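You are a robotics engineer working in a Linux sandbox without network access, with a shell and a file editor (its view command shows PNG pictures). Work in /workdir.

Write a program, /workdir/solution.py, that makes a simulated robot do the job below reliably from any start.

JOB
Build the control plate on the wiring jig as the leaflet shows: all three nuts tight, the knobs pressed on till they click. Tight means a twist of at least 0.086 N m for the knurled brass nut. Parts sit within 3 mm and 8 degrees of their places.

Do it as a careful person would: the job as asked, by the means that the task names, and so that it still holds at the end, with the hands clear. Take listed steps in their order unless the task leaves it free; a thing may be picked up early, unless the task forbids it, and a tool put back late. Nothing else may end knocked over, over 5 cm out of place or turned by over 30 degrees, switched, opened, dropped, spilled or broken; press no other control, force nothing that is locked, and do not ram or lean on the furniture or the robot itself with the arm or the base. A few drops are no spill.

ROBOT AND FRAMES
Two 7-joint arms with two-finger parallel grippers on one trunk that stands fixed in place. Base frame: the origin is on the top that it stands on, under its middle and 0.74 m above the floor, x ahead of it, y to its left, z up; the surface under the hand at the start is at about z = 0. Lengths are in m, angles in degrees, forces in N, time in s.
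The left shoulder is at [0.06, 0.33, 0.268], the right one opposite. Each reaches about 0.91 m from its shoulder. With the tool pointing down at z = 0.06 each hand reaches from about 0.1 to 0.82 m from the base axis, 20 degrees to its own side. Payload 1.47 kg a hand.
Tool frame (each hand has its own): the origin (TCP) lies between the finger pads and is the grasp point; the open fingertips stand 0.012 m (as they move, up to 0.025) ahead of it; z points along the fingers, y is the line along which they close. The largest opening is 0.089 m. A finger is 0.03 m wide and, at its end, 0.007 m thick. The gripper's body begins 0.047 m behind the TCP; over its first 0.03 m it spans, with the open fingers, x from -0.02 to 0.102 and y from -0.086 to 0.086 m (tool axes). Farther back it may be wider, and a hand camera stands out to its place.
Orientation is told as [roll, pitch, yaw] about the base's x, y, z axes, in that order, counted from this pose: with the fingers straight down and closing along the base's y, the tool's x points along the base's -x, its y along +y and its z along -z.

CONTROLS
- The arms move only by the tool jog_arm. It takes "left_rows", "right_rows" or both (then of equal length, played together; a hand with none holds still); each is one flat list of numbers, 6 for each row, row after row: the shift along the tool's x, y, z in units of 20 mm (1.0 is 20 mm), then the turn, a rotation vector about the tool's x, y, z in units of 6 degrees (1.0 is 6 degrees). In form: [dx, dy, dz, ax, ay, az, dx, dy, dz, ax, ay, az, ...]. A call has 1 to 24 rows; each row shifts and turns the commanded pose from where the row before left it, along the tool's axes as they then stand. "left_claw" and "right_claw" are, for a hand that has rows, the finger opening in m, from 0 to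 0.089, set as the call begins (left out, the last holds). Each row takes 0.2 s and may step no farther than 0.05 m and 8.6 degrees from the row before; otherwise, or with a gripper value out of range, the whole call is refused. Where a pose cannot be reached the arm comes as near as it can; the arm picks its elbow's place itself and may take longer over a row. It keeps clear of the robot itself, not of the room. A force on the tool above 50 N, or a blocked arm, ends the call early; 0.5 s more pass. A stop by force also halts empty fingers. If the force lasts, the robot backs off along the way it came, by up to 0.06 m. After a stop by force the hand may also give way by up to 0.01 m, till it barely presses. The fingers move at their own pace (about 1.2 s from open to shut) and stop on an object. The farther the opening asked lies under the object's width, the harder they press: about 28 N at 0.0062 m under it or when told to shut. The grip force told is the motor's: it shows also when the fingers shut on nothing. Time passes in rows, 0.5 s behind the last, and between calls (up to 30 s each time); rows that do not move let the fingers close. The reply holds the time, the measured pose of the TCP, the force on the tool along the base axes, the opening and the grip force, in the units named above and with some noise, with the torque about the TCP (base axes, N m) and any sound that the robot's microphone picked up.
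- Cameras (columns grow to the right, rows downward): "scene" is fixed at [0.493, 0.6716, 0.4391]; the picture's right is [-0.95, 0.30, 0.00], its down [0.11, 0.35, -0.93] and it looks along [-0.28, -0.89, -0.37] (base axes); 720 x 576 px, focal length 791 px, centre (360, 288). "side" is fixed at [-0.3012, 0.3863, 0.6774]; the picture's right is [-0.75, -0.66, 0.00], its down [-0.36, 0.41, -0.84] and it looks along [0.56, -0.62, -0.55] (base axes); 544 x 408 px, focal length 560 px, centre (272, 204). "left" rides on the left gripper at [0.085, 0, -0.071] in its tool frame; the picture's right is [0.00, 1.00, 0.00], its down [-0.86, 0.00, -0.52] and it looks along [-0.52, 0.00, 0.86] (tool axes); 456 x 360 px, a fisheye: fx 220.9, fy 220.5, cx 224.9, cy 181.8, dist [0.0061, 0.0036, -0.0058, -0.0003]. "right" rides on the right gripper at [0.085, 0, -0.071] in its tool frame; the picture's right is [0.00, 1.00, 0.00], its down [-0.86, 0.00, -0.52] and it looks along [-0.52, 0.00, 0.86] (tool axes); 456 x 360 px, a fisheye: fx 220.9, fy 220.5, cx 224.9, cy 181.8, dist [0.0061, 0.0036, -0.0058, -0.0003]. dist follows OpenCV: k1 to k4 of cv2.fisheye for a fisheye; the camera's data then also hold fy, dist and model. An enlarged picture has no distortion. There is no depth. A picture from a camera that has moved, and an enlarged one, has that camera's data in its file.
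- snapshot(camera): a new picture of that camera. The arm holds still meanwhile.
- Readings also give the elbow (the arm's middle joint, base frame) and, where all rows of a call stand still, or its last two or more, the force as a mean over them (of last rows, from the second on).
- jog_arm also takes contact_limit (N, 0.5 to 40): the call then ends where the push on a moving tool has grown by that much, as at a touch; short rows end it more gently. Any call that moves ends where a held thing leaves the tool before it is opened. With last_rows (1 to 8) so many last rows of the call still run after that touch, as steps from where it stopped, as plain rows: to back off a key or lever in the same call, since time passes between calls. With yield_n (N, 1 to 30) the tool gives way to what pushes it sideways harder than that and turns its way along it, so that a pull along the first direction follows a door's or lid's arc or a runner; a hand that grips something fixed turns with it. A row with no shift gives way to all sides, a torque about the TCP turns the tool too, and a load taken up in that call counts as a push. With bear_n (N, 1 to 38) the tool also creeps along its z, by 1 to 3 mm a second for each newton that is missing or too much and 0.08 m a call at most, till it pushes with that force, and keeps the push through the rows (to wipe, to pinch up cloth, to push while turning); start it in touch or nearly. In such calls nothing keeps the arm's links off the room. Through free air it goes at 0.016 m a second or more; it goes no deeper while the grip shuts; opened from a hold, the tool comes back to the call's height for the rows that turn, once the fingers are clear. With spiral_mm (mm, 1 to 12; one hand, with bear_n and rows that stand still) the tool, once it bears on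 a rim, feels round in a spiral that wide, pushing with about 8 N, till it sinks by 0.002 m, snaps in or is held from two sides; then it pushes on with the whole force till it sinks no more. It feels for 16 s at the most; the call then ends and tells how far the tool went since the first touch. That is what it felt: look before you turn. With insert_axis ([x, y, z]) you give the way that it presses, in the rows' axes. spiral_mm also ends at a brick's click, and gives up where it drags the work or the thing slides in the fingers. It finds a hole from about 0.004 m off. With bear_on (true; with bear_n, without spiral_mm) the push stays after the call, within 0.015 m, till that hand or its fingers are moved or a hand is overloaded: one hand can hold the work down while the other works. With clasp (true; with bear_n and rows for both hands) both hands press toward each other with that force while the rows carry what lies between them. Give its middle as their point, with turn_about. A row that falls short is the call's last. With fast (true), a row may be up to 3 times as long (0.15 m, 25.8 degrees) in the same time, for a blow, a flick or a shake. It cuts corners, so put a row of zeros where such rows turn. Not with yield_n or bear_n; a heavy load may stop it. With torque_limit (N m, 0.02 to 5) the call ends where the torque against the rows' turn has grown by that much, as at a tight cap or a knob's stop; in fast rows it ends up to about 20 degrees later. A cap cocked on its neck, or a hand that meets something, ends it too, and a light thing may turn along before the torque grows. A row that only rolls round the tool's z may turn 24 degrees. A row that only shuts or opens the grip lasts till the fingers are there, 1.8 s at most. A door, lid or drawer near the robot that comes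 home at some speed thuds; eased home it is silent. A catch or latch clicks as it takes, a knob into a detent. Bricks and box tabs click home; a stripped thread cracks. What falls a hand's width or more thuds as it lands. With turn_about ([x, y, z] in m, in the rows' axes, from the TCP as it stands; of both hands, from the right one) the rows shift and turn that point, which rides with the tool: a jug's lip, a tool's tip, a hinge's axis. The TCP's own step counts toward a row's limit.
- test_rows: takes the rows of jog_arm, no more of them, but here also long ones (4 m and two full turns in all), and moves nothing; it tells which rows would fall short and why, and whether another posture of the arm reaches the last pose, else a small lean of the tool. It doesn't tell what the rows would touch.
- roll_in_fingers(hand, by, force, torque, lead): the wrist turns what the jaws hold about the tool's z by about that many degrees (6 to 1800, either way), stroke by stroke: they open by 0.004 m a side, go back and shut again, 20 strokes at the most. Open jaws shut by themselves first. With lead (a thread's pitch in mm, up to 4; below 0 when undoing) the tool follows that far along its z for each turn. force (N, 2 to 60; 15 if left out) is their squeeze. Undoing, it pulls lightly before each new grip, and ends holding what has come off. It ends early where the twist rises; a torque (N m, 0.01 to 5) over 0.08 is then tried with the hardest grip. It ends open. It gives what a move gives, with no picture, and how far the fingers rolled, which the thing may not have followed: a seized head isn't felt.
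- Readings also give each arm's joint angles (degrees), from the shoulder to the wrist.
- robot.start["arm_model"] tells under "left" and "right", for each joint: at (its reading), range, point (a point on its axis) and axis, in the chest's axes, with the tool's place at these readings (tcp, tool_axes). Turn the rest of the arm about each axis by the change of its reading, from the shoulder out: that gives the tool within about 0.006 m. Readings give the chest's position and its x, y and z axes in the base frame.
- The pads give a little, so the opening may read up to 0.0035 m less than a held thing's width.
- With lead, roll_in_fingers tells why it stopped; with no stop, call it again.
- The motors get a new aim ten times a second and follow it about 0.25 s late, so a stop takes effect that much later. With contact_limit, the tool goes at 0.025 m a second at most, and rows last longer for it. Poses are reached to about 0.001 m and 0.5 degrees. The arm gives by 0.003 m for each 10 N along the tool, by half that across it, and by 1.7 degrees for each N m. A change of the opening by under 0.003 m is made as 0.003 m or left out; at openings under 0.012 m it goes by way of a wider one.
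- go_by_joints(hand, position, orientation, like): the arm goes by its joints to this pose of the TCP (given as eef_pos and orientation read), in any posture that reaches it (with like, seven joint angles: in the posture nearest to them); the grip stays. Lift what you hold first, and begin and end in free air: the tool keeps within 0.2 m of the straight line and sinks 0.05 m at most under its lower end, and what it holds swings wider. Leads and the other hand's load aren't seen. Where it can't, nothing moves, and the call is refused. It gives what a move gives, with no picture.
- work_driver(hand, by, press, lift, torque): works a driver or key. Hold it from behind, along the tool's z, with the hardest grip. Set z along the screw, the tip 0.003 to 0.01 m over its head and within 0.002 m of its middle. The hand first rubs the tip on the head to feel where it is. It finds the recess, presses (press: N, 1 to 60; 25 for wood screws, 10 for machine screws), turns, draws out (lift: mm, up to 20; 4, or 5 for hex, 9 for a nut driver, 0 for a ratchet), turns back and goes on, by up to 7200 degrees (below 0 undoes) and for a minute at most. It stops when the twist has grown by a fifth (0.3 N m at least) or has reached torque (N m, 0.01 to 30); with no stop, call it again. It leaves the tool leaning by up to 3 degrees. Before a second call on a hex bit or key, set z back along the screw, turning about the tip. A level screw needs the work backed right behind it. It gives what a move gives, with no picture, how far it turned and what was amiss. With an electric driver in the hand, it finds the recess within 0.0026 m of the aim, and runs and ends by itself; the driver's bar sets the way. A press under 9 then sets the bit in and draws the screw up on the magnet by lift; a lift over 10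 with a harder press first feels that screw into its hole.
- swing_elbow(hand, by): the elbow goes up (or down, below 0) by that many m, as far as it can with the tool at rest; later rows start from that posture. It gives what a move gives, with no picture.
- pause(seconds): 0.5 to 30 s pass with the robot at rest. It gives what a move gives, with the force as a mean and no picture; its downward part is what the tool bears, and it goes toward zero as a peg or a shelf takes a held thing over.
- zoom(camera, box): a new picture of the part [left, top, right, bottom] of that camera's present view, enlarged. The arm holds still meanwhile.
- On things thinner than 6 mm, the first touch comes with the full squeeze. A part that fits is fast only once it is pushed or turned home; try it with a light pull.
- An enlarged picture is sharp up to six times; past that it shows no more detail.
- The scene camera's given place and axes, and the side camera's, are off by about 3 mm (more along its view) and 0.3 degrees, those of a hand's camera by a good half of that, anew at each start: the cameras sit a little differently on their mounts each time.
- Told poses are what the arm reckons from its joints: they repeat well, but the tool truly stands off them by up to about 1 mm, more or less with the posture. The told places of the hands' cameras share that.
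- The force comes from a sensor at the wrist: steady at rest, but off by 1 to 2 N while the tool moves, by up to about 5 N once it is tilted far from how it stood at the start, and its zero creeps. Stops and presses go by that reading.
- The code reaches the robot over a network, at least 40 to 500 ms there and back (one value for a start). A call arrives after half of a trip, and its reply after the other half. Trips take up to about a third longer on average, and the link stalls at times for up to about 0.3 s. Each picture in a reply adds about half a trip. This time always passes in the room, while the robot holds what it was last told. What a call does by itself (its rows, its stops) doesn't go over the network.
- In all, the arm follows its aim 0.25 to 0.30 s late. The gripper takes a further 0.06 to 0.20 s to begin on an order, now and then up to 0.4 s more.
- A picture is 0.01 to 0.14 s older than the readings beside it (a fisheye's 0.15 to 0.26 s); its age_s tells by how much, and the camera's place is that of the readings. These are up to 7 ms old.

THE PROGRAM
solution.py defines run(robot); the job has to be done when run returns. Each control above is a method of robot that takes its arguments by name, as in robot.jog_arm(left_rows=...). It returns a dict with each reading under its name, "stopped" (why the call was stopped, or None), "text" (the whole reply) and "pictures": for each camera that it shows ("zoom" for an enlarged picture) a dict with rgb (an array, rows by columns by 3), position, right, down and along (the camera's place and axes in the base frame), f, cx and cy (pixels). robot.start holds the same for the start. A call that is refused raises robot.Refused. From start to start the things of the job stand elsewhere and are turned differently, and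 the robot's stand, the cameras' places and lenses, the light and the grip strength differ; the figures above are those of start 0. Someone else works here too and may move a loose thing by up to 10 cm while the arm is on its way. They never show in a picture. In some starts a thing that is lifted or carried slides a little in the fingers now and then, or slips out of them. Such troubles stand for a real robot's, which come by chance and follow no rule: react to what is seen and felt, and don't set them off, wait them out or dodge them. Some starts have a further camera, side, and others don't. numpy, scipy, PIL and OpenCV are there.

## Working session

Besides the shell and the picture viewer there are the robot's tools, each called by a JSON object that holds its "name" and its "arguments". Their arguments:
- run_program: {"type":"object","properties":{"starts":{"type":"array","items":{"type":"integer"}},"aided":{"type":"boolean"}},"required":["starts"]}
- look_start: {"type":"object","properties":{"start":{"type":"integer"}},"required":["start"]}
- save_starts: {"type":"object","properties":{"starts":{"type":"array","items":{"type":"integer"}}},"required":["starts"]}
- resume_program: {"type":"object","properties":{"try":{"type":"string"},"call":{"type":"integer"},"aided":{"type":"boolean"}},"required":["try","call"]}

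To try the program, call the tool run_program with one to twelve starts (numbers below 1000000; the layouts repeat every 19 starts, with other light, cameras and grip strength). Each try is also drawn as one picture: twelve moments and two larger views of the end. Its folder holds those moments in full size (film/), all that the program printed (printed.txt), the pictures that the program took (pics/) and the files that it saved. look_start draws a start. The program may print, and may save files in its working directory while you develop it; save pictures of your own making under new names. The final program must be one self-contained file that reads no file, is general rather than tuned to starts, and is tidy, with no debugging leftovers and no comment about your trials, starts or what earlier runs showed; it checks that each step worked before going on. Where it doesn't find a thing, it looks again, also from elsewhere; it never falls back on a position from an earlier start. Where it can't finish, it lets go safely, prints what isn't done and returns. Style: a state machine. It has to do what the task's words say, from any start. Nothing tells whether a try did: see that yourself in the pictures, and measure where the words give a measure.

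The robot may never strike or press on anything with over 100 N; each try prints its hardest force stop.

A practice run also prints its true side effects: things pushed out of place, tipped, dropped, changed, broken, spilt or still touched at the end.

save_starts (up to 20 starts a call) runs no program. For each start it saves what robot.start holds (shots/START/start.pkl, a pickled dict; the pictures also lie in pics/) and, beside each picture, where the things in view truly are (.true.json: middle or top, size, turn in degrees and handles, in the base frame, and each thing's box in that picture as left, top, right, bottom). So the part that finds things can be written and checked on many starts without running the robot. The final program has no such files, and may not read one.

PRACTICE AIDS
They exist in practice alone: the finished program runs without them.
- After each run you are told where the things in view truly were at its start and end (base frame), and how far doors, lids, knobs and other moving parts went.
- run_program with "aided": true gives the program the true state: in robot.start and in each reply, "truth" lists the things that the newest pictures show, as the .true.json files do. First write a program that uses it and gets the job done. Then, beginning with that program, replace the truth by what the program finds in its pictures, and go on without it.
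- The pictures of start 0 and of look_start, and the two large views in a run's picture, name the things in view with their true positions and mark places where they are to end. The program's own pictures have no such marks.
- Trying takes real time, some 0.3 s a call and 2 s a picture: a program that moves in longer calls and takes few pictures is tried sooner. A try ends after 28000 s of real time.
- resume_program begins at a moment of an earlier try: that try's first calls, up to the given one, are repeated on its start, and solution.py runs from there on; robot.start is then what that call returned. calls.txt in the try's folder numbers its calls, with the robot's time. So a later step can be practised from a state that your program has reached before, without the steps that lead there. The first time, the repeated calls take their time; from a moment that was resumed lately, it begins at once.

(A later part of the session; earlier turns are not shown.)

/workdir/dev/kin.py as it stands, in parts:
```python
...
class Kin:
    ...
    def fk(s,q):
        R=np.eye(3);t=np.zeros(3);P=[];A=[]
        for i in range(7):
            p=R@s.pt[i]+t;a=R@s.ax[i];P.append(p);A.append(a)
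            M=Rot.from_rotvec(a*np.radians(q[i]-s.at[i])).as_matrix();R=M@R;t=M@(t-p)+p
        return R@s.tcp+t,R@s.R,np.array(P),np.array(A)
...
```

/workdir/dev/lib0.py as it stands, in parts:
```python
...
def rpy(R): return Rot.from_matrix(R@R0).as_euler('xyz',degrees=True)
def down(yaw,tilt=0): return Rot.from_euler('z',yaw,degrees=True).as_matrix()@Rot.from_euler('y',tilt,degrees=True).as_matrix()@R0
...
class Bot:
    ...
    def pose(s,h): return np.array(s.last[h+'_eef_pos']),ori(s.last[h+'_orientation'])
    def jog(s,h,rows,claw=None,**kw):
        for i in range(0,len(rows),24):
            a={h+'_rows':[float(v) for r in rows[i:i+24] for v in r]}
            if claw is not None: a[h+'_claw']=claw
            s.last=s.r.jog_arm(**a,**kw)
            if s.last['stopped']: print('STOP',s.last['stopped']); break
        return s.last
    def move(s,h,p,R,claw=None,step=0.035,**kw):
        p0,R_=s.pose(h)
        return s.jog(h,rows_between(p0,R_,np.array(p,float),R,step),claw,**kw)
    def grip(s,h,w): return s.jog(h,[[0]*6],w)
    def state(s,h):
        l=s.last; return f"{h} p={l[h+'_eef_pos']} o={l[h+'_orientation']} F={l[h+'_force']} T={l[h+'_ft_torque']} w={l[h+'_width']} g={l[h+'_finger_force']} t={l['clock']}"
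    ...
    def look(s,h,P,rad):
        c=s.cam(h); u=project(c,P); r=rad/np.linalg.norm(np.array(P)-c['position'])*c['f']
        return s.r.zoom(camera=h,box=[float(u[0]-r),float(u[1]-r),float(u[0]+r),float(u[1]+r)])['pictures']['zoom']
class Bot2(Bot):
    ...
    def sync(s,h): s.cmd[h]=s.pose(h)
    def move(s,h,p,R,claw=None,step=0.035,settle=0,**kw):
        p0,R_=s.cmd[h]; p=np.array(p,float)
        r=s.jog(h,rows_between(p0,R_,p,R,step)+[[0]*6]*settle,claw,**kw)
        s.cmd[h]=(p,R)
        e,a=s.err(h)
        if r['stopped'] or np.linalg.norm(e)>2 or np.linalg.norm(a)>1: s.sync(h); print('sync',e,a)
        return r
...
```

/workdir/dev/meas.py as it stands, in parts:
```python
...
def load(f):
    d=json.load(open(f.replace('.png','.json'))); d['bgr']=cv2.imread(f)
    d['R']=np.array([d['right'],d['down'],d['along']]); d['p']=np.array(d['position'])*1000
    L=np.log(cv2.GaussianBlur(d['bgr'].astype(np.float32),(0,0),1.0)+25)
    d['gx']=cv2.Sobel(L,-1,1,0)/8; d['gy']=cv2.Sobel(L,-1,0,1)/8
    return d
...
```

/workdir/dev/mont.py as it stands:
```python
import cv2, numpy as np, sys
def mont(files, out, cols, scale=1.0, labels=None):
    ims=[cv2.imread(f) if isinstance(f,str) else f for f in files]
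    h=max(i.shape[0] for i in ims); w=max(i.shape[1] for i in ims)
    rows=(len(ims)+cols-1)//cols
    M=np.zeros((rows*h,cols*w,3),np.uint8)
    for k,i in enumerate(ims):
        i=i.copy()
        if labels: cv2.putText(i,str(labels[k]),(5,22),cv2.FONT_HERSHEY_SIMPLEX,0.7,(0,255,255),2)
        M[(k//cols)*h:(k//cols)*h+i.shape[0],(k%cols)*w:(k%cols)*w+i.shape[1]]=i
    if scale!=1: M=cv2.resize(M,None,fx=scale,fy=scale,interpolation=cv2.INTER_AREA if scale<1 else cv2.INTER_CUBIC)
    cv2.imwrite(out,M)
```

```bash
cd /workdir; cat runs/007_start0/printed.txt | head -22
```

```text
right [0, -55, 0, 95, 0, 140, 90] [ 0.087 -0.33   0.545] [ 0.002  0.003 89.992] [0.4, -55.1, 0.0, 95.0, -0.2, 140.0, 90.3] 3.4 None
left [50, -10, 0, 130, 0, 60, 0] [0.325 0.014 0.215] [  0.003   0.004 130.005] [45.7, -10.0, 4.0, 129.9, 0.9, 60.0, -0.8] 6.9 None
left (0.186, -0.331)    .   .   .   .   .   .   .   .   .   .   .   .
left (0.124, -0.217)    .   .   .   .   .   .   .   .   .   .   .   .
left (0.038, -0.108)    0   .  60   . 120 150 180 210 240 270   . 330
left (0.104, 0.114)    0  30  60  90 120 150 180 210 240 270   . 330
left (0.086, 0.077)    0   .  60  90 120 150 180 210 240 270   . 330
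left (0.092, 0.018)    .   .   .   .   . 150 180 210   .   .   . 330
left (0.18, -0.25)    .   .   .  90   .   . 180 210 240 270   .   .
left (0.3, -0.33)    0  30  60  90 120 150 180 210 240 270 300 330
left (0.42, -0.27)    0  30  60  90 120 150 180 210 240 270 300 330
left (0.2, 0.15)    0  30  60  90 120 150 180 210 240 270 300 330
(0.038, -0.108, 90, 'left hand would fall short: row 2 (row 2: the arm would meet the other arm; short by 0.041 m and 5.0 degrees; another posture of the arm reaches the last pose)')
(0.124, -0.217, 90, 'left hand would fall short: row 2, 3 (row 2: the arm would meet the other arm; short by 0.041 m and 5.0 degrees; no clear posture reaches the last pose from here; it does with the tool turned by [-11.0, 11.0, 0.0] degrees about the base axes)')
(0.186, -0.331, 0, 'left hand would fall short: row 2, 3 (row 2: the arm would meet the other arm; short by 0.09 m and 30.0 degrees; no clear posture reaches the last pose from here)')
(0.124, -0.217, 0, 'left hand would fall short: row 2, 3 (row 2: the arm would meet the other arm; short by 0.099 m and 40.0 degrees; no clear posture reaches the last pose from here; it does with the tool turned by [-11.0, 11.0, 0.0] degrees about the base axes)')
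(0.186, -0.331, 90, 'left hand would fall short: row 2, 3 (row 2: the arm would meet the other arm; short by 0.048 m and 5.0 degrees; no clear posture reaches the last pose from here)')
Traceback (most recent call last):
```

```bash
cd /workdir; cat > solution.py <<'E'
import sys; sys.path.insert(0,'/workdir/dev')
from lib0 import *
from kin import Kin
def run(robot):
    b=Bot2(robot); K={h:Kin(robot.start['arm_model'][h]) for h in('left','right')}
    np.set_printoptions(precision=3,suppress=True,linewidth=150)
    def joints(h,q):
        p,R,_,_=K[h].fk(q); r=robot.go_by_joints(hand=h,position=list(map(float,p)),orientation=list(map(float,rpy(R))),like=q); b.last=r; b.sync(h); print(h,q,p,rpy(R),r[h+'_joint angles'],r['clock'],r['stopped'])
    b.move('right',[0.3,-0.3,0.4],down(0))
    joints('right',[0,-55,0,95,0,140,90])
    joints('left',[50,-10,0,130,0,60,0])
    h='left'
    b.move(h,[0.3,-0.25,0.1],down(180),claw=0.03)
    robot.snapshot(camera='scene');robot.snapshot(camera='side')
    b.move(h,[0.3,-0.25,0.1],down(90))
    robot.snapshot(camera='scene');robot.snapshot(camera='side')
    b.move(h,[0.3,-0.0,0.2],down(170))
    robot.snapshot(camera='left')
    robot.snapshot(camera='scene')
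    print(b.last['text'])
E
```

```text
(no output)
```

{"name": "run_program", "arguments": {"starts": [13]}}

```text
start 13: the program ran to its end; ended at 23 s after 12 calls; force stops 0; side effects: none; picture: runs/008_start13/film.png
truly, at the start (base frame, m): control pot middle [0.262, -0.067, 0.017], turned 171.0 degrees; control pot middle [0.156, 0.061, 0.017], turned 49.0 degrees; control pot middle [0.086, 0.077, 0.017], turned 72.0 degrees; control plate middle [0.32, -0.07, 0.015], turned -90.0 degrees; knurled brass nut middle [0.257, -0.226, 0.024], turned 69.0 degrees; black dome knob middle [0.113, -0.164, 0.009], turned -136.0 degrees; knurled brass nut middle [0.303, -0.245, 0.024], turned 69.0 degrees; black dome knob middle [0.37, -0.082, 0.009], turned -3.0 degrees; knurled brass nut middle [0.35, -0.263, 0.024], turned 69.0 degrees; black dome knob middle [0.253, -0.131, 0.009], turned 122.0 degrees; control plate leaflet middle [0.521, -0.08, 0.133], turned -88.0 degrees; plate rest middle [0.32, -0.07, 0.007], turned -90.0 degrees; knob board middle [0.293, -0.271, 0.013], turned -111.0 degrees; pole piece middle [0.294, 0.296, 0.021], turned -90.0 degrees; pole piece middle [0.262, 0.296, 0.021], turned -90.0 degrees
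truly, at the end (base frame, m): control pot middle [0.262, -0.067, 0.017], turned 171.0 degrees; control pot middle [0.156, 0.061, 0.017], turned 49.0 degrees; control pot middle [0.086, 0.077, 0.017], turned 72.0 degrees; control plate middle [0.32, -0.07, 0.015], turned -90.0 degrees; knurled brass nut middle [0.257, -0.226, 0.024], turned 69.0 degrees; black dome knob middle [0.113, -0.164, 0.009], turned -136.0 degrees; knurled brass nut middle [0.303, -0.245, 0.024], turned 69.0 degrees; black dome knob middle [0.37, -0.082, 0.009], turned -3.0 degrees; knurled brass nut middle [0.35, -0.263, 0.024], turned 69.0 degrees; black dome knob middle [0.253, -0.131, 0.009], turned 122.0 degrees; plate rest middle [0.32, -0.07, 0.007], turned -90.0 degrees; control plate leaflet middle [0.521, -0.08, 0.133], turned -88.0 degrees; knob board middle [0.293, -0.271, 0.013], turned -111.0 degrees; pole piece middle [0.294, 0.296, 0.021], turned -90.0 degrees; pole piece middle [0.262, 0.296, 0.021], turned -90.0 degrees; pole piece middle [0.23, 0.296, 0.021], turned -90.0 degrees
right [0, -55, 0, 95, 0, 140, 90] [ 0.087 -0.33   0.545] [ 0.005  0.005 90.003] [0.4, -55.2, -0.2, 95.1, 0.0, 139.8, 90.1] 4.1 None
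left [50, -10, 0, 130, 0, 60, 0] [0.325 0.014 0.215] [ -0.005  -0.004 129.995] [46.7, -9.9, 3.3, 129.9, 0.7, 60.2, -0.3] 7.9 None
clock: 21.6
left_eef_pos: [0.3003, 0.0011, 0.1998]
left_orientation: [0.3, 0.3, 169.7]
left_force: [0.0, -0.1, 0.0]
left_ft_torque: [0.03, -0.01, 0.0]
left_width: 0.03
left_finger_force: 0.1
left_joint angles: [40.8, -10.5, 12.6, 132.9, 2.8, 57.0, 41.3]
left_elbow: [0.05, 0.3231, 0.5651]
right_eef_pos: [0.0872, -0.3302, 0.5442]
right_orientation: [-0.1, -0.1, 90.1]
right_force: [0.2, 0.2, 0.1]
right_ft_torque: [-0.02, 0.03, 0.01]
right_width: 0.0887
right_finger_force: 0.1
right_joint angles: [0.3, -55.1, -0.1, 95.1, 0.0, 139.9, 90.1]
right_elbow: [-0.1498, -0.3309, 0.4791]
left joints allow a turn about the tool's z of: [220.0, -140.0]
chest position: [-0.0002, -0.0001, 0.2681]
chest axes: [[1.0, 0.0001, 0.0], [-0.0001, 1.0, 0.0], [0.0, 0.0, 1.0]]
```

```bash
cd /workdir/dev;  python3 -c "
from mont import *
import glob
F=sorted(glob.glob('../runs/008_start13/pics/*.png'))[4:]; L=[f.split('/')[-1][:3] for f in F]; print(L)
mont(F[:6],'../view/m1.png',3,0.9,L)
"
```

```text
['006', '007', '010', '011', '013', '014']
```

View /workdir/view/m1.png

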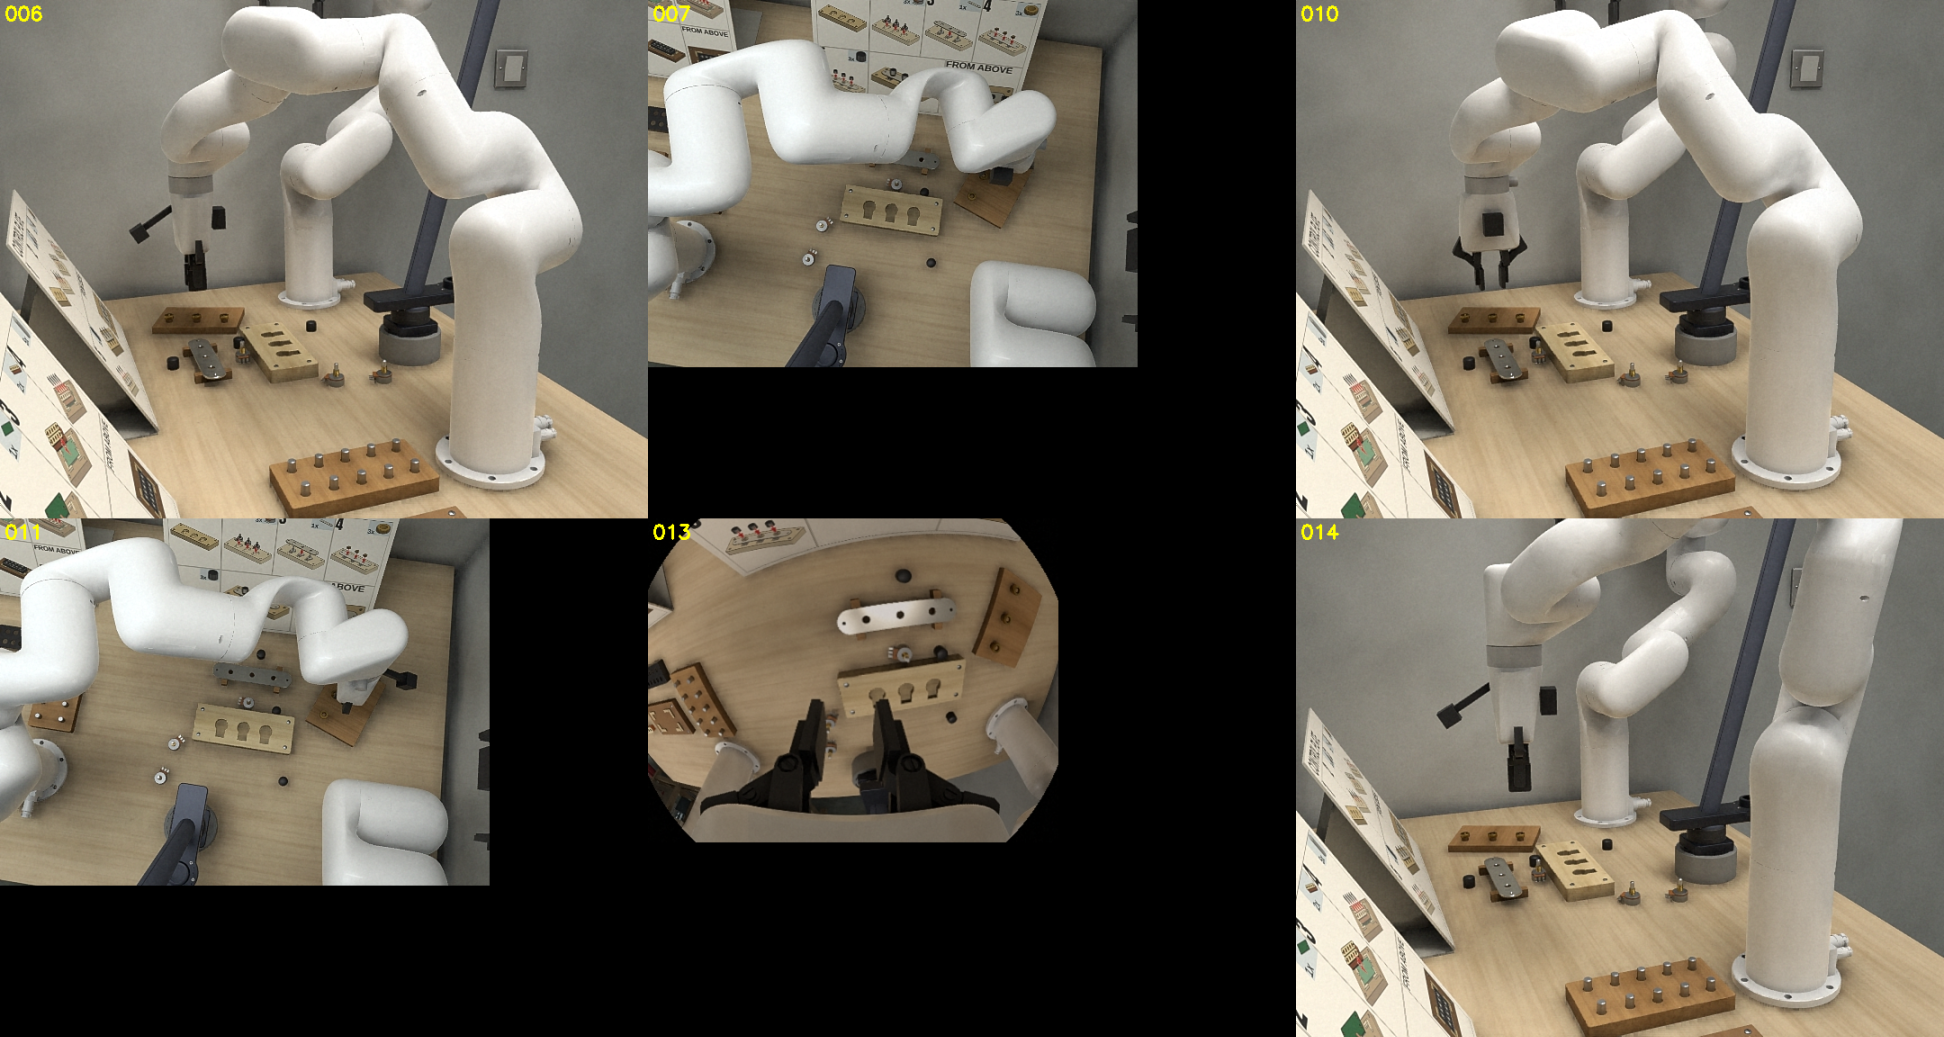

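```bash
cd /workdir; cat >> dev/lib0.py <<'E'
class Bot3(Bot2):
    def joints(s,h,q):
        from kin import Kin
        import pickle
        K=Kin(pickle.load(open('/workdir/shots/0/start.pkl','rb'))['arm_model'][h])
        p,R,_,_=K.fk(q); r=s.r.go_by_joints(hand=h,position=list(map(float,p)),orientation=list(map(float,rpy(R))),like=q); s.last=r; s.sync(h); print(h,q,np.round(p,3),r[h+'_joint angles'],r['clock'],r['stopped'])
    def fine(s,h,p,R,n=4,gain=0.7):
        p=np.array(p,float); s.move(h,p,R,settle=1); out=[]
        for i in range(n):
            e=s.pose(h)[0]-p; out.append(np.round(e*1000,1).tolist())
            if np.linalg.norm(e[:2])<0.00025: break
            s.move(h,s.cmd[h][0]-gain*e,R,settle=1)
        print('fine',out,np.round((s.pose(h)[0]-p)*1000,1))
    def extra(s):
        return [l for l in s.last['text'].split('\n') if not l.startswith(('left_','right_','chest','clock','left joints','right joints'))]
E
cat > solution.py <<'E'
import sys; sys.path.insert(0,'/workdir/dev')
from lib0 import *
def run(robot):
    b=Bot3(robot); h='left'
    np.set_printoptions(precision=3,suppress=True,linewidth=150)
    b.move('right',[0.35,-0.3,0.45],down(0))
    b.joints('right',[0,0,0,45,0,135,130])
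    b.joints('right',[90,0,-90,45,0,135,130])
    b.move(h,[0.3,0,0.15],down(90),claw=0.02)
    p0,R_=b.cmd[h]
    def seg(p,R,p1,R1): return [list(R.T@(p1-p)/0.02)+list(np.degrees(Rot.from_matrix(R.T@R1).as_rotvec())/6)]
    for x,y in [(0.186,-0.331),(0.124,-0.217),(0.18,-0.25),(0.183,-0.271),(0.21,-0.36),(0.113,-0.164)]:
        o=''
        for yaw in range(0,271,45):
            A=np.array([x,y,0.1]); M=np.array([0.28,-0.2,0.12])
            rows=seg(p0,R_,M,down((90+yaw)/2))+seg(M,down((90+yaw)/2),M,down(yaw))+seg(M,down(yaw),A,down(yaw))+seg(A,down(yaw),A-[0,0,0.07],down(yaw))
            r=robot.test_rows(left_rows=[float(v) for q in rows for v in q]); o+=('%4d'%yaw if r['text'].startswith('every') else '   .')
        print((x,y),o)
    b.move(h,[0.3,0,0.07],down(0),settle=2)
    for ax in (0,1):
        o=[]
        for d in (0.2,0.4,0.6,0.8,1.0,1.2,1.0,0.8,0.6,0.4,0.2,0):
            p=np.array([0.3,0,0.07]);p[ax]+=d/1000; b.move(h,p,down(0),settle=1); o.append(round((b.pose(h)[0][ax]-[0.3,0][ax])*1000,1))
        print(ax,[float(v) for v in o])
    for (x,y,tab,k) in ((0.358,0.1525,-9,1),(0.4385,0.0305,88,0),(0.1605,-0.1480,60,-1)):
        yaw={1:171,0:268,-1:180}[k]; put=(yaw+180-tab)%360; put=put-360 if put>290 else put
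        b.move(h,[0.3,0,0.12],down(130),claw=0.02); b.move(h,[x,y,0.12],down(yaw))
        b.fine(h,[x,y,0.0405],down(yaw))
        b.grip(h,0.0); print('grip',b.state(h))
        b.move(h,[x,y,0.10],down(yaw)); b.move(h,[0.3,0,0.12],down(130))
        T=np.array([0.3059,-0.0695+0.045*k,0.0405+0.022+0.003]); b.move(h,T+[0,0,0.04],down(put));b.fine(h,T+[0.0015*k,0,0],down(put))
        b.jog(h,[[0]*6]*2,bear_n=8,spiral_mm=3); print('spiral',b.state(h),b.extra()); b.sync(h)
        b.grip(h,0.02); b.move(h,T+[0,0,0.04],down(put))
    # plate
    b.move(h,[0.3,0,0.12],down(130),claw=0.05)
    a=np.radians(94.97); u=np.array([np.cos(a),np.sin(a),0]); C=np.array([0.3873,-0.1147,0])
    G=C+0.018*u
    b.move(h,G+[0,0,0.1],down(94.97)); b.fine(h,G+[0,0,0.0235+0.011],down(94.97)); b.look(h,G+[0,0,0.016],0.06)
    b.grip(h,0.02); print('grip',b.state(h))
    b.move(h,G+[0,0,0.1],down(94.97)); b.last=robot.pause(seconds=0.5); print(b.state(h))
    T=np.array([0.3059,-0.0695+0.018,0.025+0.0475-0.003+0.003]); b.move(h,T+[0,0,0.03],down(90.05)); b.fine(h,T,down(90.05))
    b.look(h,T-[0,0,0.03],0.07);b.look(h,T-[0,-0.027,0.03],0.025)
    b.move(h,T-[0,0,0.03],down(90.05),step=0.003,contact_limit=3); print('down',b.state(h))
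    b.jog(h,[[0]*6]*2,bear_n=8,spiral_mm=3); print('spiral',b.state(h),b.extra()); b.sync(h)
    b.grip(h,0.05); b.move(h,T+[0,0,0.04],down(90)); b.look(h,T-[0,0.018,0.04],0.09)
E
```

```text
(no output)
```

{"name": "run_program", "arguments": {"starts": [0]}}

```text
start 0: the program ran to its end; ended at 209 s after 152 calls; force stops 0; side effects: none; picture: runs/009_start0/film.png
truly, at the start (base frame, m): control pot middle [0.162, -0.144, 0.017], turned 150.0 degrees; control pot middle [0.438, 0.035, 0.017], turned 178.0 degrees; control pot middle [0.362, 0.151, 0.017], turned 81.0 degrees; control plate middle [0.387, -0.115, 0.015], turned -85.0 degrees; knurled brass nut middle [0.18, -0.25, 0.024], turned 91.0 degrees; black dome knob middle [0.416, -0.124, 0.009], turned -134.0 degrees; knurled brass nut middle [0.229, -0.249, 0.024], turned 91.0 degrees; black dome knob middle [0.46, -0.348, 0.009], turned -23.0 degrees; knurled brass nut middle [0.279, -0.249, 0.024], turned 91.0 degrees; black dome knob middle [0.18, -0.089, 0.009], turned 29.0 degrees; control plate leaflet middle [0.603, -0.174, 0.133], turned -88.0 degrees; plate rest middle [0.387, -0.115, 0.007], turned -85.0 degrees; knob board middle [0.23, -0.277, 0.013], turned -89.0 degrees; pole piece middle [0.394, 0.296, 0.021], turned -90.0 degrees; pole piece middle [0.362, 0.296, 0.021], turned -90.0 degrees; pole piece middle [0.33, 0.296, 0.021], turned -90.0 degrees
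truly, at the end (base frame, m): control pot middle [0.297, -0.115, 0.03], turned -90.0 degrees; control pot middle [0.301, -0.07, 0.031], turned -88.0 degrees; control pot middle [0.294, -0.024, 0.031], turned -90.0 degrees; control plate middle [0.307, -0.071, 0.035], turned -96.0 degrees; knurled brass nut middle [0.18, -0.25, 0.024], turned 91.0 degrees; black dome knob middle [0.416, -0.124, 0.009], turned -134.0 degrees; knurled brass nut middle [0.229, -0.249, 0.024], turned 91.0 degrees; black dome knob middle [0.46, -0.348, 0.009], turned -23.0 degrees; knurled brass nut middle [0.279, -0.249, 0.024], turned 91.0 degrees; black dome knob middle [0.18, -0.089, 0.009], turned 29.0 degrees; plate rest middle [0.387, -0.115, 0.007], turned -85.0 degrees; knob board middle [0.23, -0.277, 0.013], turned -89.0 degrees; control plate leaflet middle [0.603, -0.174, 0.133], turned -88.0 degrees; pole piece middle [0.298, 0.296, 0.021], turned -90.0 degrees; pole piece middle [0.33, 0.296, 0.021], turned -90.0 degrees; pole piece middle [0.266, 0.296, 0.021], turned -90.0 degrees
.7, 0.5, -0.2]] [ 0.2 -0.7 -0.6]
STOP stopped in row 2 (left hand): it sank and bears again, or is held from two sides; the commanded pose is now the measured one
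spiral left p=[0.3021, -0.0692, 0.0538] o=[-0.7, -0.9, 1.0] F=[-0.5, -0.1, 0.8] T=[0.11, -0.06, -0.01] w=0.009 g=27.6 t=131.5 ['the left tool went since the first touch: [-0.0041, 0.0014, -0.0001]', 'stopped in row 2 (left hand): it sank and bears again, or is held from two sides; the commanded pose is now the measured one']
fine [[0.5, -0.3, 0.0], [0.3, -0.1, -0.2], [-0.8, 0.1, -0.1], [0.4, -0.4, -0.1]] [ 0.3 -0.4 -0.1]
grip left p=[0.1608, -0.1484, 0.0403] o=[0.1, -0.2, 179.9] F=[-0.5, -0.3, -0.4] T=[0.07, -0.07, -0.02] w=0.009 g=28.3 t=147.5
fine [[0.2, -0.5, 0.9], [0.2, -0.4, 0.0], [0.2, -0.4, 0.1], [-0.6, 0.9, -0.2]] [ 0.1 -0.5 -0.2]
STOP stopped in row 2 (left hand): it sank and bears again, or is held from two sides; the commanded pose is now the measured one
spiral left p=[0.3034, -0.1125, 0.0526] o=[-0.6, -0.7, -60.4] F=[-0.9, -0.1, 0.7] T=[0.06, -0.1, -0.01] w=0.009 g=28.2 t=173.2 ['the left tool went since the first touch: [-0.0018, 0.0036, -0.0094]', 'stopped in row 2 (left hand): it sank and bears again, or is held from two sides; the commanded pose is now the measured one']
fine [[-0.6, -0.0, -1.1], [0.3, -0.5, -0.1], [0.3, -0.5, -0.2], [0.6, 0.7, -0.3]] [ 0.3 -0.3  0.9]
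grip left p=[0.386, -0.097, 0.0353] o=[0.0, -0.1, 95.1] F=[-0.3, -0.3, -0.5] T=[0.12, -0.04, -0.01] w=0.0335 g=27.7 t=189.6
left p=[0.3859, -0.0967, 0.0991] o=[0.0, -0.2, 95.2] F=[-0.3, -0.4, -1.3] T=[0.1, -0.04, -0.01] w=0.0335 g=27.7 t=191.9
fine [[0.1, -0.6, -1.4], [0.3, -0.4, 0.3], [-0.5, 0.7, -0.0], [0.3, -0.6, -0.5]] [ 0.2 -0.4  0.4]
STOP stopped in row 3 (left hand): the force on the tool changed by as much as was asked; the commanded pose now lies on the row's line, as far along as the tool got
sync [ 0.2 -0.1 28.2] [ 0.1  -0.   -0.15]
down left p=[0.3061, -0.0516, 0.0707] o=[0.0, -0.1, 89.9] F=[-0.4, -0.5, -0.2] T=[0.13, -0.06, -0.01] w=0.0335 g=28.0 t=200.4
STOP stopped in row 2 (left hand): it sank and bears again, or is held from two sides; the commanded pose is now the measured one
spiral left p=[0.3059, -0.0501, 0.0651] o=[0.4, -0.8, 90.5] F=[-0.8, -0.5, 0.5] T=[0.16, -0.03, 0.01] w=0.0335 g=27.2 t=206.2 ['the left tool went since the first touch: [-0.0003, 0.0019, -0.0054]', 'stopped in row 2 (left hand): it sank and bears again, or is held from two sides; the commanded pose is now the measured one']
```

```bash
cd /workdir; cat runs/009_start0/printed.txt | head -20 | cut -c1-400; cd dev; python3 -c "
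from mont import *
import glob
F=sorted(glob.glob('../runs/009_start0/pics/*.png'))[4:]; L=[f.split('/')[-1][:3] for f in F]; print(L)
mont(F[:4],'../view/m1.png',4,1,L)
"
```

```text
right [0, 0, 0, 45, 0, 135, 130] [ 0.376 -0.33   0.611] [-5.3, -0.2, 5.5, 45.2, -0.3, 134.9, 130.0] 3.9 None
right [90, 0, -90, 45, 0, 135, 130] [ 0.376 -0.33   0.611] [-5.4, 0.1, 5.5, 45.0, -0.3, 134.9, 130.0] 6.5 None
(0.186, -0.331)    .   .   .   .   .   .   .
(0.124, -0.217)    .   .   .   .   .   .   .
(0.18, -0.25)    0   .  90 135 180 225 270
(0.183, -0.271)    .   .  90   . 180 225 270
(0.21, -0.36)    .  45  90 135 180 225 270
(0.113, -0.164)    .   .   .   .   .   .   .
0 [-0.2, -0.2, 0.9, 0.9, 0.9, 0.8, 0.9, 0.9, 0.9, 0.8, -0.1, 0.0]
1 [-0.1, -0.1, -0.1, 1.0, 0.9, 0.9, 0.9, 0.9, 0.9, 0.9, -0.1, -0.0]
fine [[-0.9, -0.2, -0.8], [0.6, 0.5, 0.4], [0.3, -0.9, 0.1], [0.5, 0.3, 0.0]] [-0.7  0.7  0.3]
grip left p=[0.3573, 0.1532, 0.0407] o=[0.0, 0.1, 171.0] F=[0.1, -0.3, 0.2] T=[0.05, 0.0, 0.0] w=0.009 g=27.7 t=58.1
fine [[-0.4, -0.2, -1.2], [0.5, -0.9, -0.1], [-0.2, 0.8, -0.3], [0.5, -0.8, 1.0]] [-0.3  0.7 -0.4]
spiral left p=[0.3098, -0.0247, 0.0612] o=[-0.2, -0.1, 1.8] F=[-3.5, 1.3, 9.6] T=[0.18, 0.01, 0.04] w=0.009 g=28.1 t=88.4 ['the left tool went since the first touch: [0.0018, 0.0002, -0.0011]']
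sync [-0.2  1.2 -4.5] [0.2 0.1 0.4]
fine [[-0.9, -0.6, 0.6], [0.5, 0.1, 0.7], [0.3, 0.3, -0.5], [0.3, 0.2, -0.4]] [ 0.4 -1.   0.6]
grip left p=[0.4377, 0.0299, 0.0409] o=[-0.1, -0.1, -91.9] F=[-0.4, -0.4, 0.2] T=[0.07, -0.05, -0.01] w=0.009 g=27.9 t=107.0
sync [ 0.  -0.9  1.8] [ 0.   0.  -0.1]
fine [[0.4, 0.2, -0.4], [0.4, 0.2, -0.1], [0.7, 0.2, 0.8], [-0.7, 0.5, -0.2]] [ 0.2 -0.7 -0.6]
STOP stopped in row 2 (left hand): it sank and bears again, or is held from two sides; the commanded pose is now the measured one
['158', '169', '170', '176']
```

View /workdir/view/m1.png

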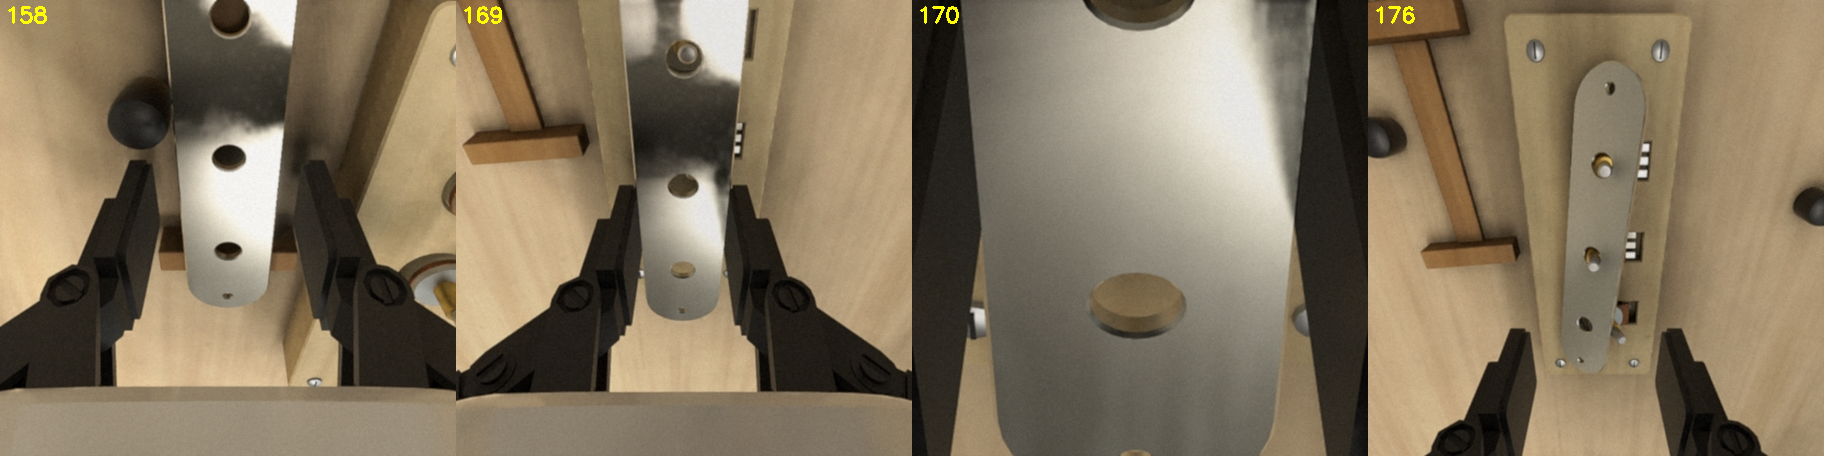

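```bash
cd /workdir
cat > solution.py <<'E'
import sys; sys.path.insert(0,'/workdir/dev')
from lib0 import *
def run(robot):
    b=Bot3(robot); h='right'
    b.move('left',[0.3,0.5,0.35],down(60)); print(b.last['left_joint angles'])
    b.move(h,[0.32,-0.2,0.14],down(-90),claw=0.03); print(b.last['right_joint angles'])
    p0,R_=b.cmd[h]
    def seg(p,R,p1,R1): return [list(R.T@(p1-p)/0.02)+list(np.degrees(Rot.from_matrix(R.T@R1).as_rotvec())/6)]
    why={}
    for x,y,z in [(0.186,-0.331,0.003),(0.124,-0.217,0.003),(0.18,-0.25,0.02),(0.208,-0.36,0.02),(0.113,-0.164,0.003),(0.229,-0.249,0.02)]:
        hd=np.degrees(np.arctan2(y+0.33,x-0.06)); print((x,y),'heading',round(hd))
        for rel,sgn in ((-50,1),(-25,1),(-140,-1),(-180,-1),(-220,-1),(-335,1),(-310,1)):
            o=''
            for tilt in (0,10,20,30,40):
                if sgn<0 and tilt>25: continue
                yaw=hd+rel; R=down(yaw,sgn*tilt); G=np.array([x,y,z+0.003])-R[:,2]*0.025; A=G+[0,0,0.06]
                Rm=down((yaw-90)/2)
                rows=seg(p0,R_,p0,Rm)+seg(p0,Rm,p0,R)+seg(p0,R,A,R)+seg(A,R,G,R)
                r=robot.test_rows(right_rows=[float(v) for q in rows for v in q]); ok=r['text'].startswith('every'); o+=('%4d'%tilt if ok else '   .')
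                if not ok: k=r['text'].split('(')[1].split(';')[0][7:]; why[k]=why.get(k,0)+1; o=o[:-2]+str(list(why).index(k))+'.'
            print('   ',rel,o)
    print(why)
E
```

```text
(no output)
```

{"name": "run_program", "arguments": {"starts": [0]}}

```text
start 0: the program ran to its end; ended at 30 s after 176 calls; force stops 0; side effects: none; picture: runs/010_start0/film.png
truly, at the start (base frame, m): control pot middle [0.162, -0.144, 0.017], turned 150.0 degrees; control pot middle [0.438, 0.035, 0.017], turned 178.0 degrees; control pot middle [0.362, 0.151, 0.017], turned 81.0 degrees; control plate middle [0.387, -0.115, 0.015], turned -85.0 degrees; knurled brass nut middle [0.18, -0.25, 0.024], turned 91.0 degrees; black dome knob middle [0.416, -0.124, 0.009], turned -134.0 degrees; knurled brass nut middle [0.229, -0.249, 0.024], turned 91.0 degrees; black dome knob middle [0.46, -0.348, 0.009], turned -23.0 degrees; knurled brass nut middle [0.279, -0.249, 0.024], turned 91.0 degrees; black dome knob middle [0.18, -0.089, 0.009], turned 29.0 degrees; control plate leaflet middle [0.603, -0.174, 0.133], turned -88.0 degrees; plate rest middle [0.387, -0.115, 0.007], turned -85.0 degrees; knob board middle [0.23, -0.277, 0.013], turned -89.0 degrees; pole piece middle [0.394, 0.296, 0.021], turned -90.0 degrees; pole piece middle [0.362, 0.296, 0.021], turned -90.0 degrees; pole piece middle [0.33, 0.296, 0.021], turned -90.0 degrees
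truly, at the end (base frame, m): control pot middle [0.162, -0.144, 0.017], turned 150.0 degrees; control pot middle [0.438, 0.035, 0.017], turned 178.0 degrees; control pot middle [0.362, 0.151, 0.017], turned 81.0 degrees; control plate middle [0.387, -0.115, 0.015], turned -85.0 degrees; knurled brass nut middle [0.18, -0.25, 0.024], turned 91.0 degrees; black dome knob middle [0.416, -0.124, 0.009], turned -134.0 degrees; knurled brass nut middle [0.229, -0.249, 0.024], turned 91.0 degrees; black dome knob middle [0.46, -0.348, 0.009], turned -23.0 degrees; knurled brass nut middle [0.279, -0.249, 0.024], turned 91.0 degrees; black dome knob middle [0.18, -0.089, 0.009], turned 29.0 degrees; knob board middle [0.23, -0.277, 0.013], turned -89.0 degrees; plate rest middle [0.387, -0.115, 0.007], turned -85.0 degrees; control plate leaflet middle [0.603, -0.174, 0.133], turned -88.0 degrees; pole piece middle [0.298, 0.344, 0.021], turned -90.0 degrees; green baseplate middle [0.425, 0.575, 0.018], turned -90.0 degrees; pole piece middle [0.33, 0.344, 0.021], turned -90.0 degrees
[2.9, -40.9, -25.0, 127.8, -16.1, 90.5, -136.5]
sync [ -3.4 -56.   67. ] [ 0.19  0.06 35.2 ]
[-94.2, -115.8, 41.5, 144.8, 63.3, 138.3, 175.5]
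(0.186, -0.331) heading 0
    -50   0.  0.  0.  0.  0.
    -25   1.  1.  1.  1.  1.
    -140   0.  0.  0.
    -180   0.  0.  0.
    -220   0.  0.  0.
    -335   0.  0.  0.  0.  0.
    -310   0.  0.  0.  0.  0.
(0.124, -0.217) heading 60
    -50   1.  1.  1.  1.  1.
    -25   1.  1.  1.  1.  1.
    -140   0.  0.  0.
    -180   0.  0.  0.
    -220   0.  0.  0.
    -335   0.  0.  0.  0.  0.
    -310   0.  0.  0.  0.  0.
(0.18, -0.25) heading 34
    -50   1.  1.  1.  1.  40
    -25   1.  1.  1.  1.  1.
    -140   0.  0.  0.
    -180   0.  0.  0.
    -220   0.  0.  0.
    -335   0.  0.  0.  0.  0.
    -310   0.  0.  0.  0.  0.
(0.208, -0.36) heading -11
    -50   0.  0.  0.  0.  0.
    -25   0.  0.  0.  0.  0.
    -140   0.  0.  0.
    -180   0.  0.  0.
    -220   0.  0.  0.
    -335   0.  0.  0.  0.  0.
    -310   0.  0.  0.  0.  0.
(0.113, -0.164) heading 72
    -50   1.  1.  1.  1.  1.
    -25   1.  1.  1.  1.  1.
    -140   0.  0.  0.
    -180   0.  0.  0.
    -220   0.  0.  0.
    -335   0.  0.  0.  0.  0.
    -310   0.  0.  0.  0.  0.
(0.229, -0.249) heading 26
    -50   1.  1.  1.  30  40
    -25   1.  1.  1.  1.  40
    -140   0.  0.  0.
    -180   0.  0.  0.
    -220   0.  0.  0.
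    -335   0.  0.  0.  0.  0.
    -310   0.  0.  0.  0.  0.
{'joint 2, 7 at its end ': 129, "the arm would meet the robot's body": 41}
```

```bash
cd /workdir; cat runs/010_start0/printed.txt | head -20 | cut -c1-400
```

```text
[2.9, -40.9, -25.0, 127.8, -16.1, 90.5, -136.5]
sync [ -3.4 -56.   67. ] [ 0.19  0.06 35.2 ]
[-94.2, -115.8, 41.5, 144.8, 63.3, 138.3, 175.5]
(0.186, -0.331) heading 0
    -50   0.  0.  0.  0.  0.
    -25   1.  1.  1.  1.  1.
    -140   0.  0.  0.
    -180   0.  0.  0.
    -220   0.  0.  0.
    -335   0.  0.  0.  0.  0.
    -310   0.  0.  0.  0.  0.
(0.124, -0.217) heading 60
    -50   1.  1.  1.  1.  1.
    -25   1.  1.  1.  1.  1.
    -140   0.  0.  0.
    -180   0.  0.  0.
    -220   0.  0.  0.
    -335   0.  0.  0.  0.  0.
    -310   0.  0.  0.  0.  0.
(0.18, -0.25) heading 34
```

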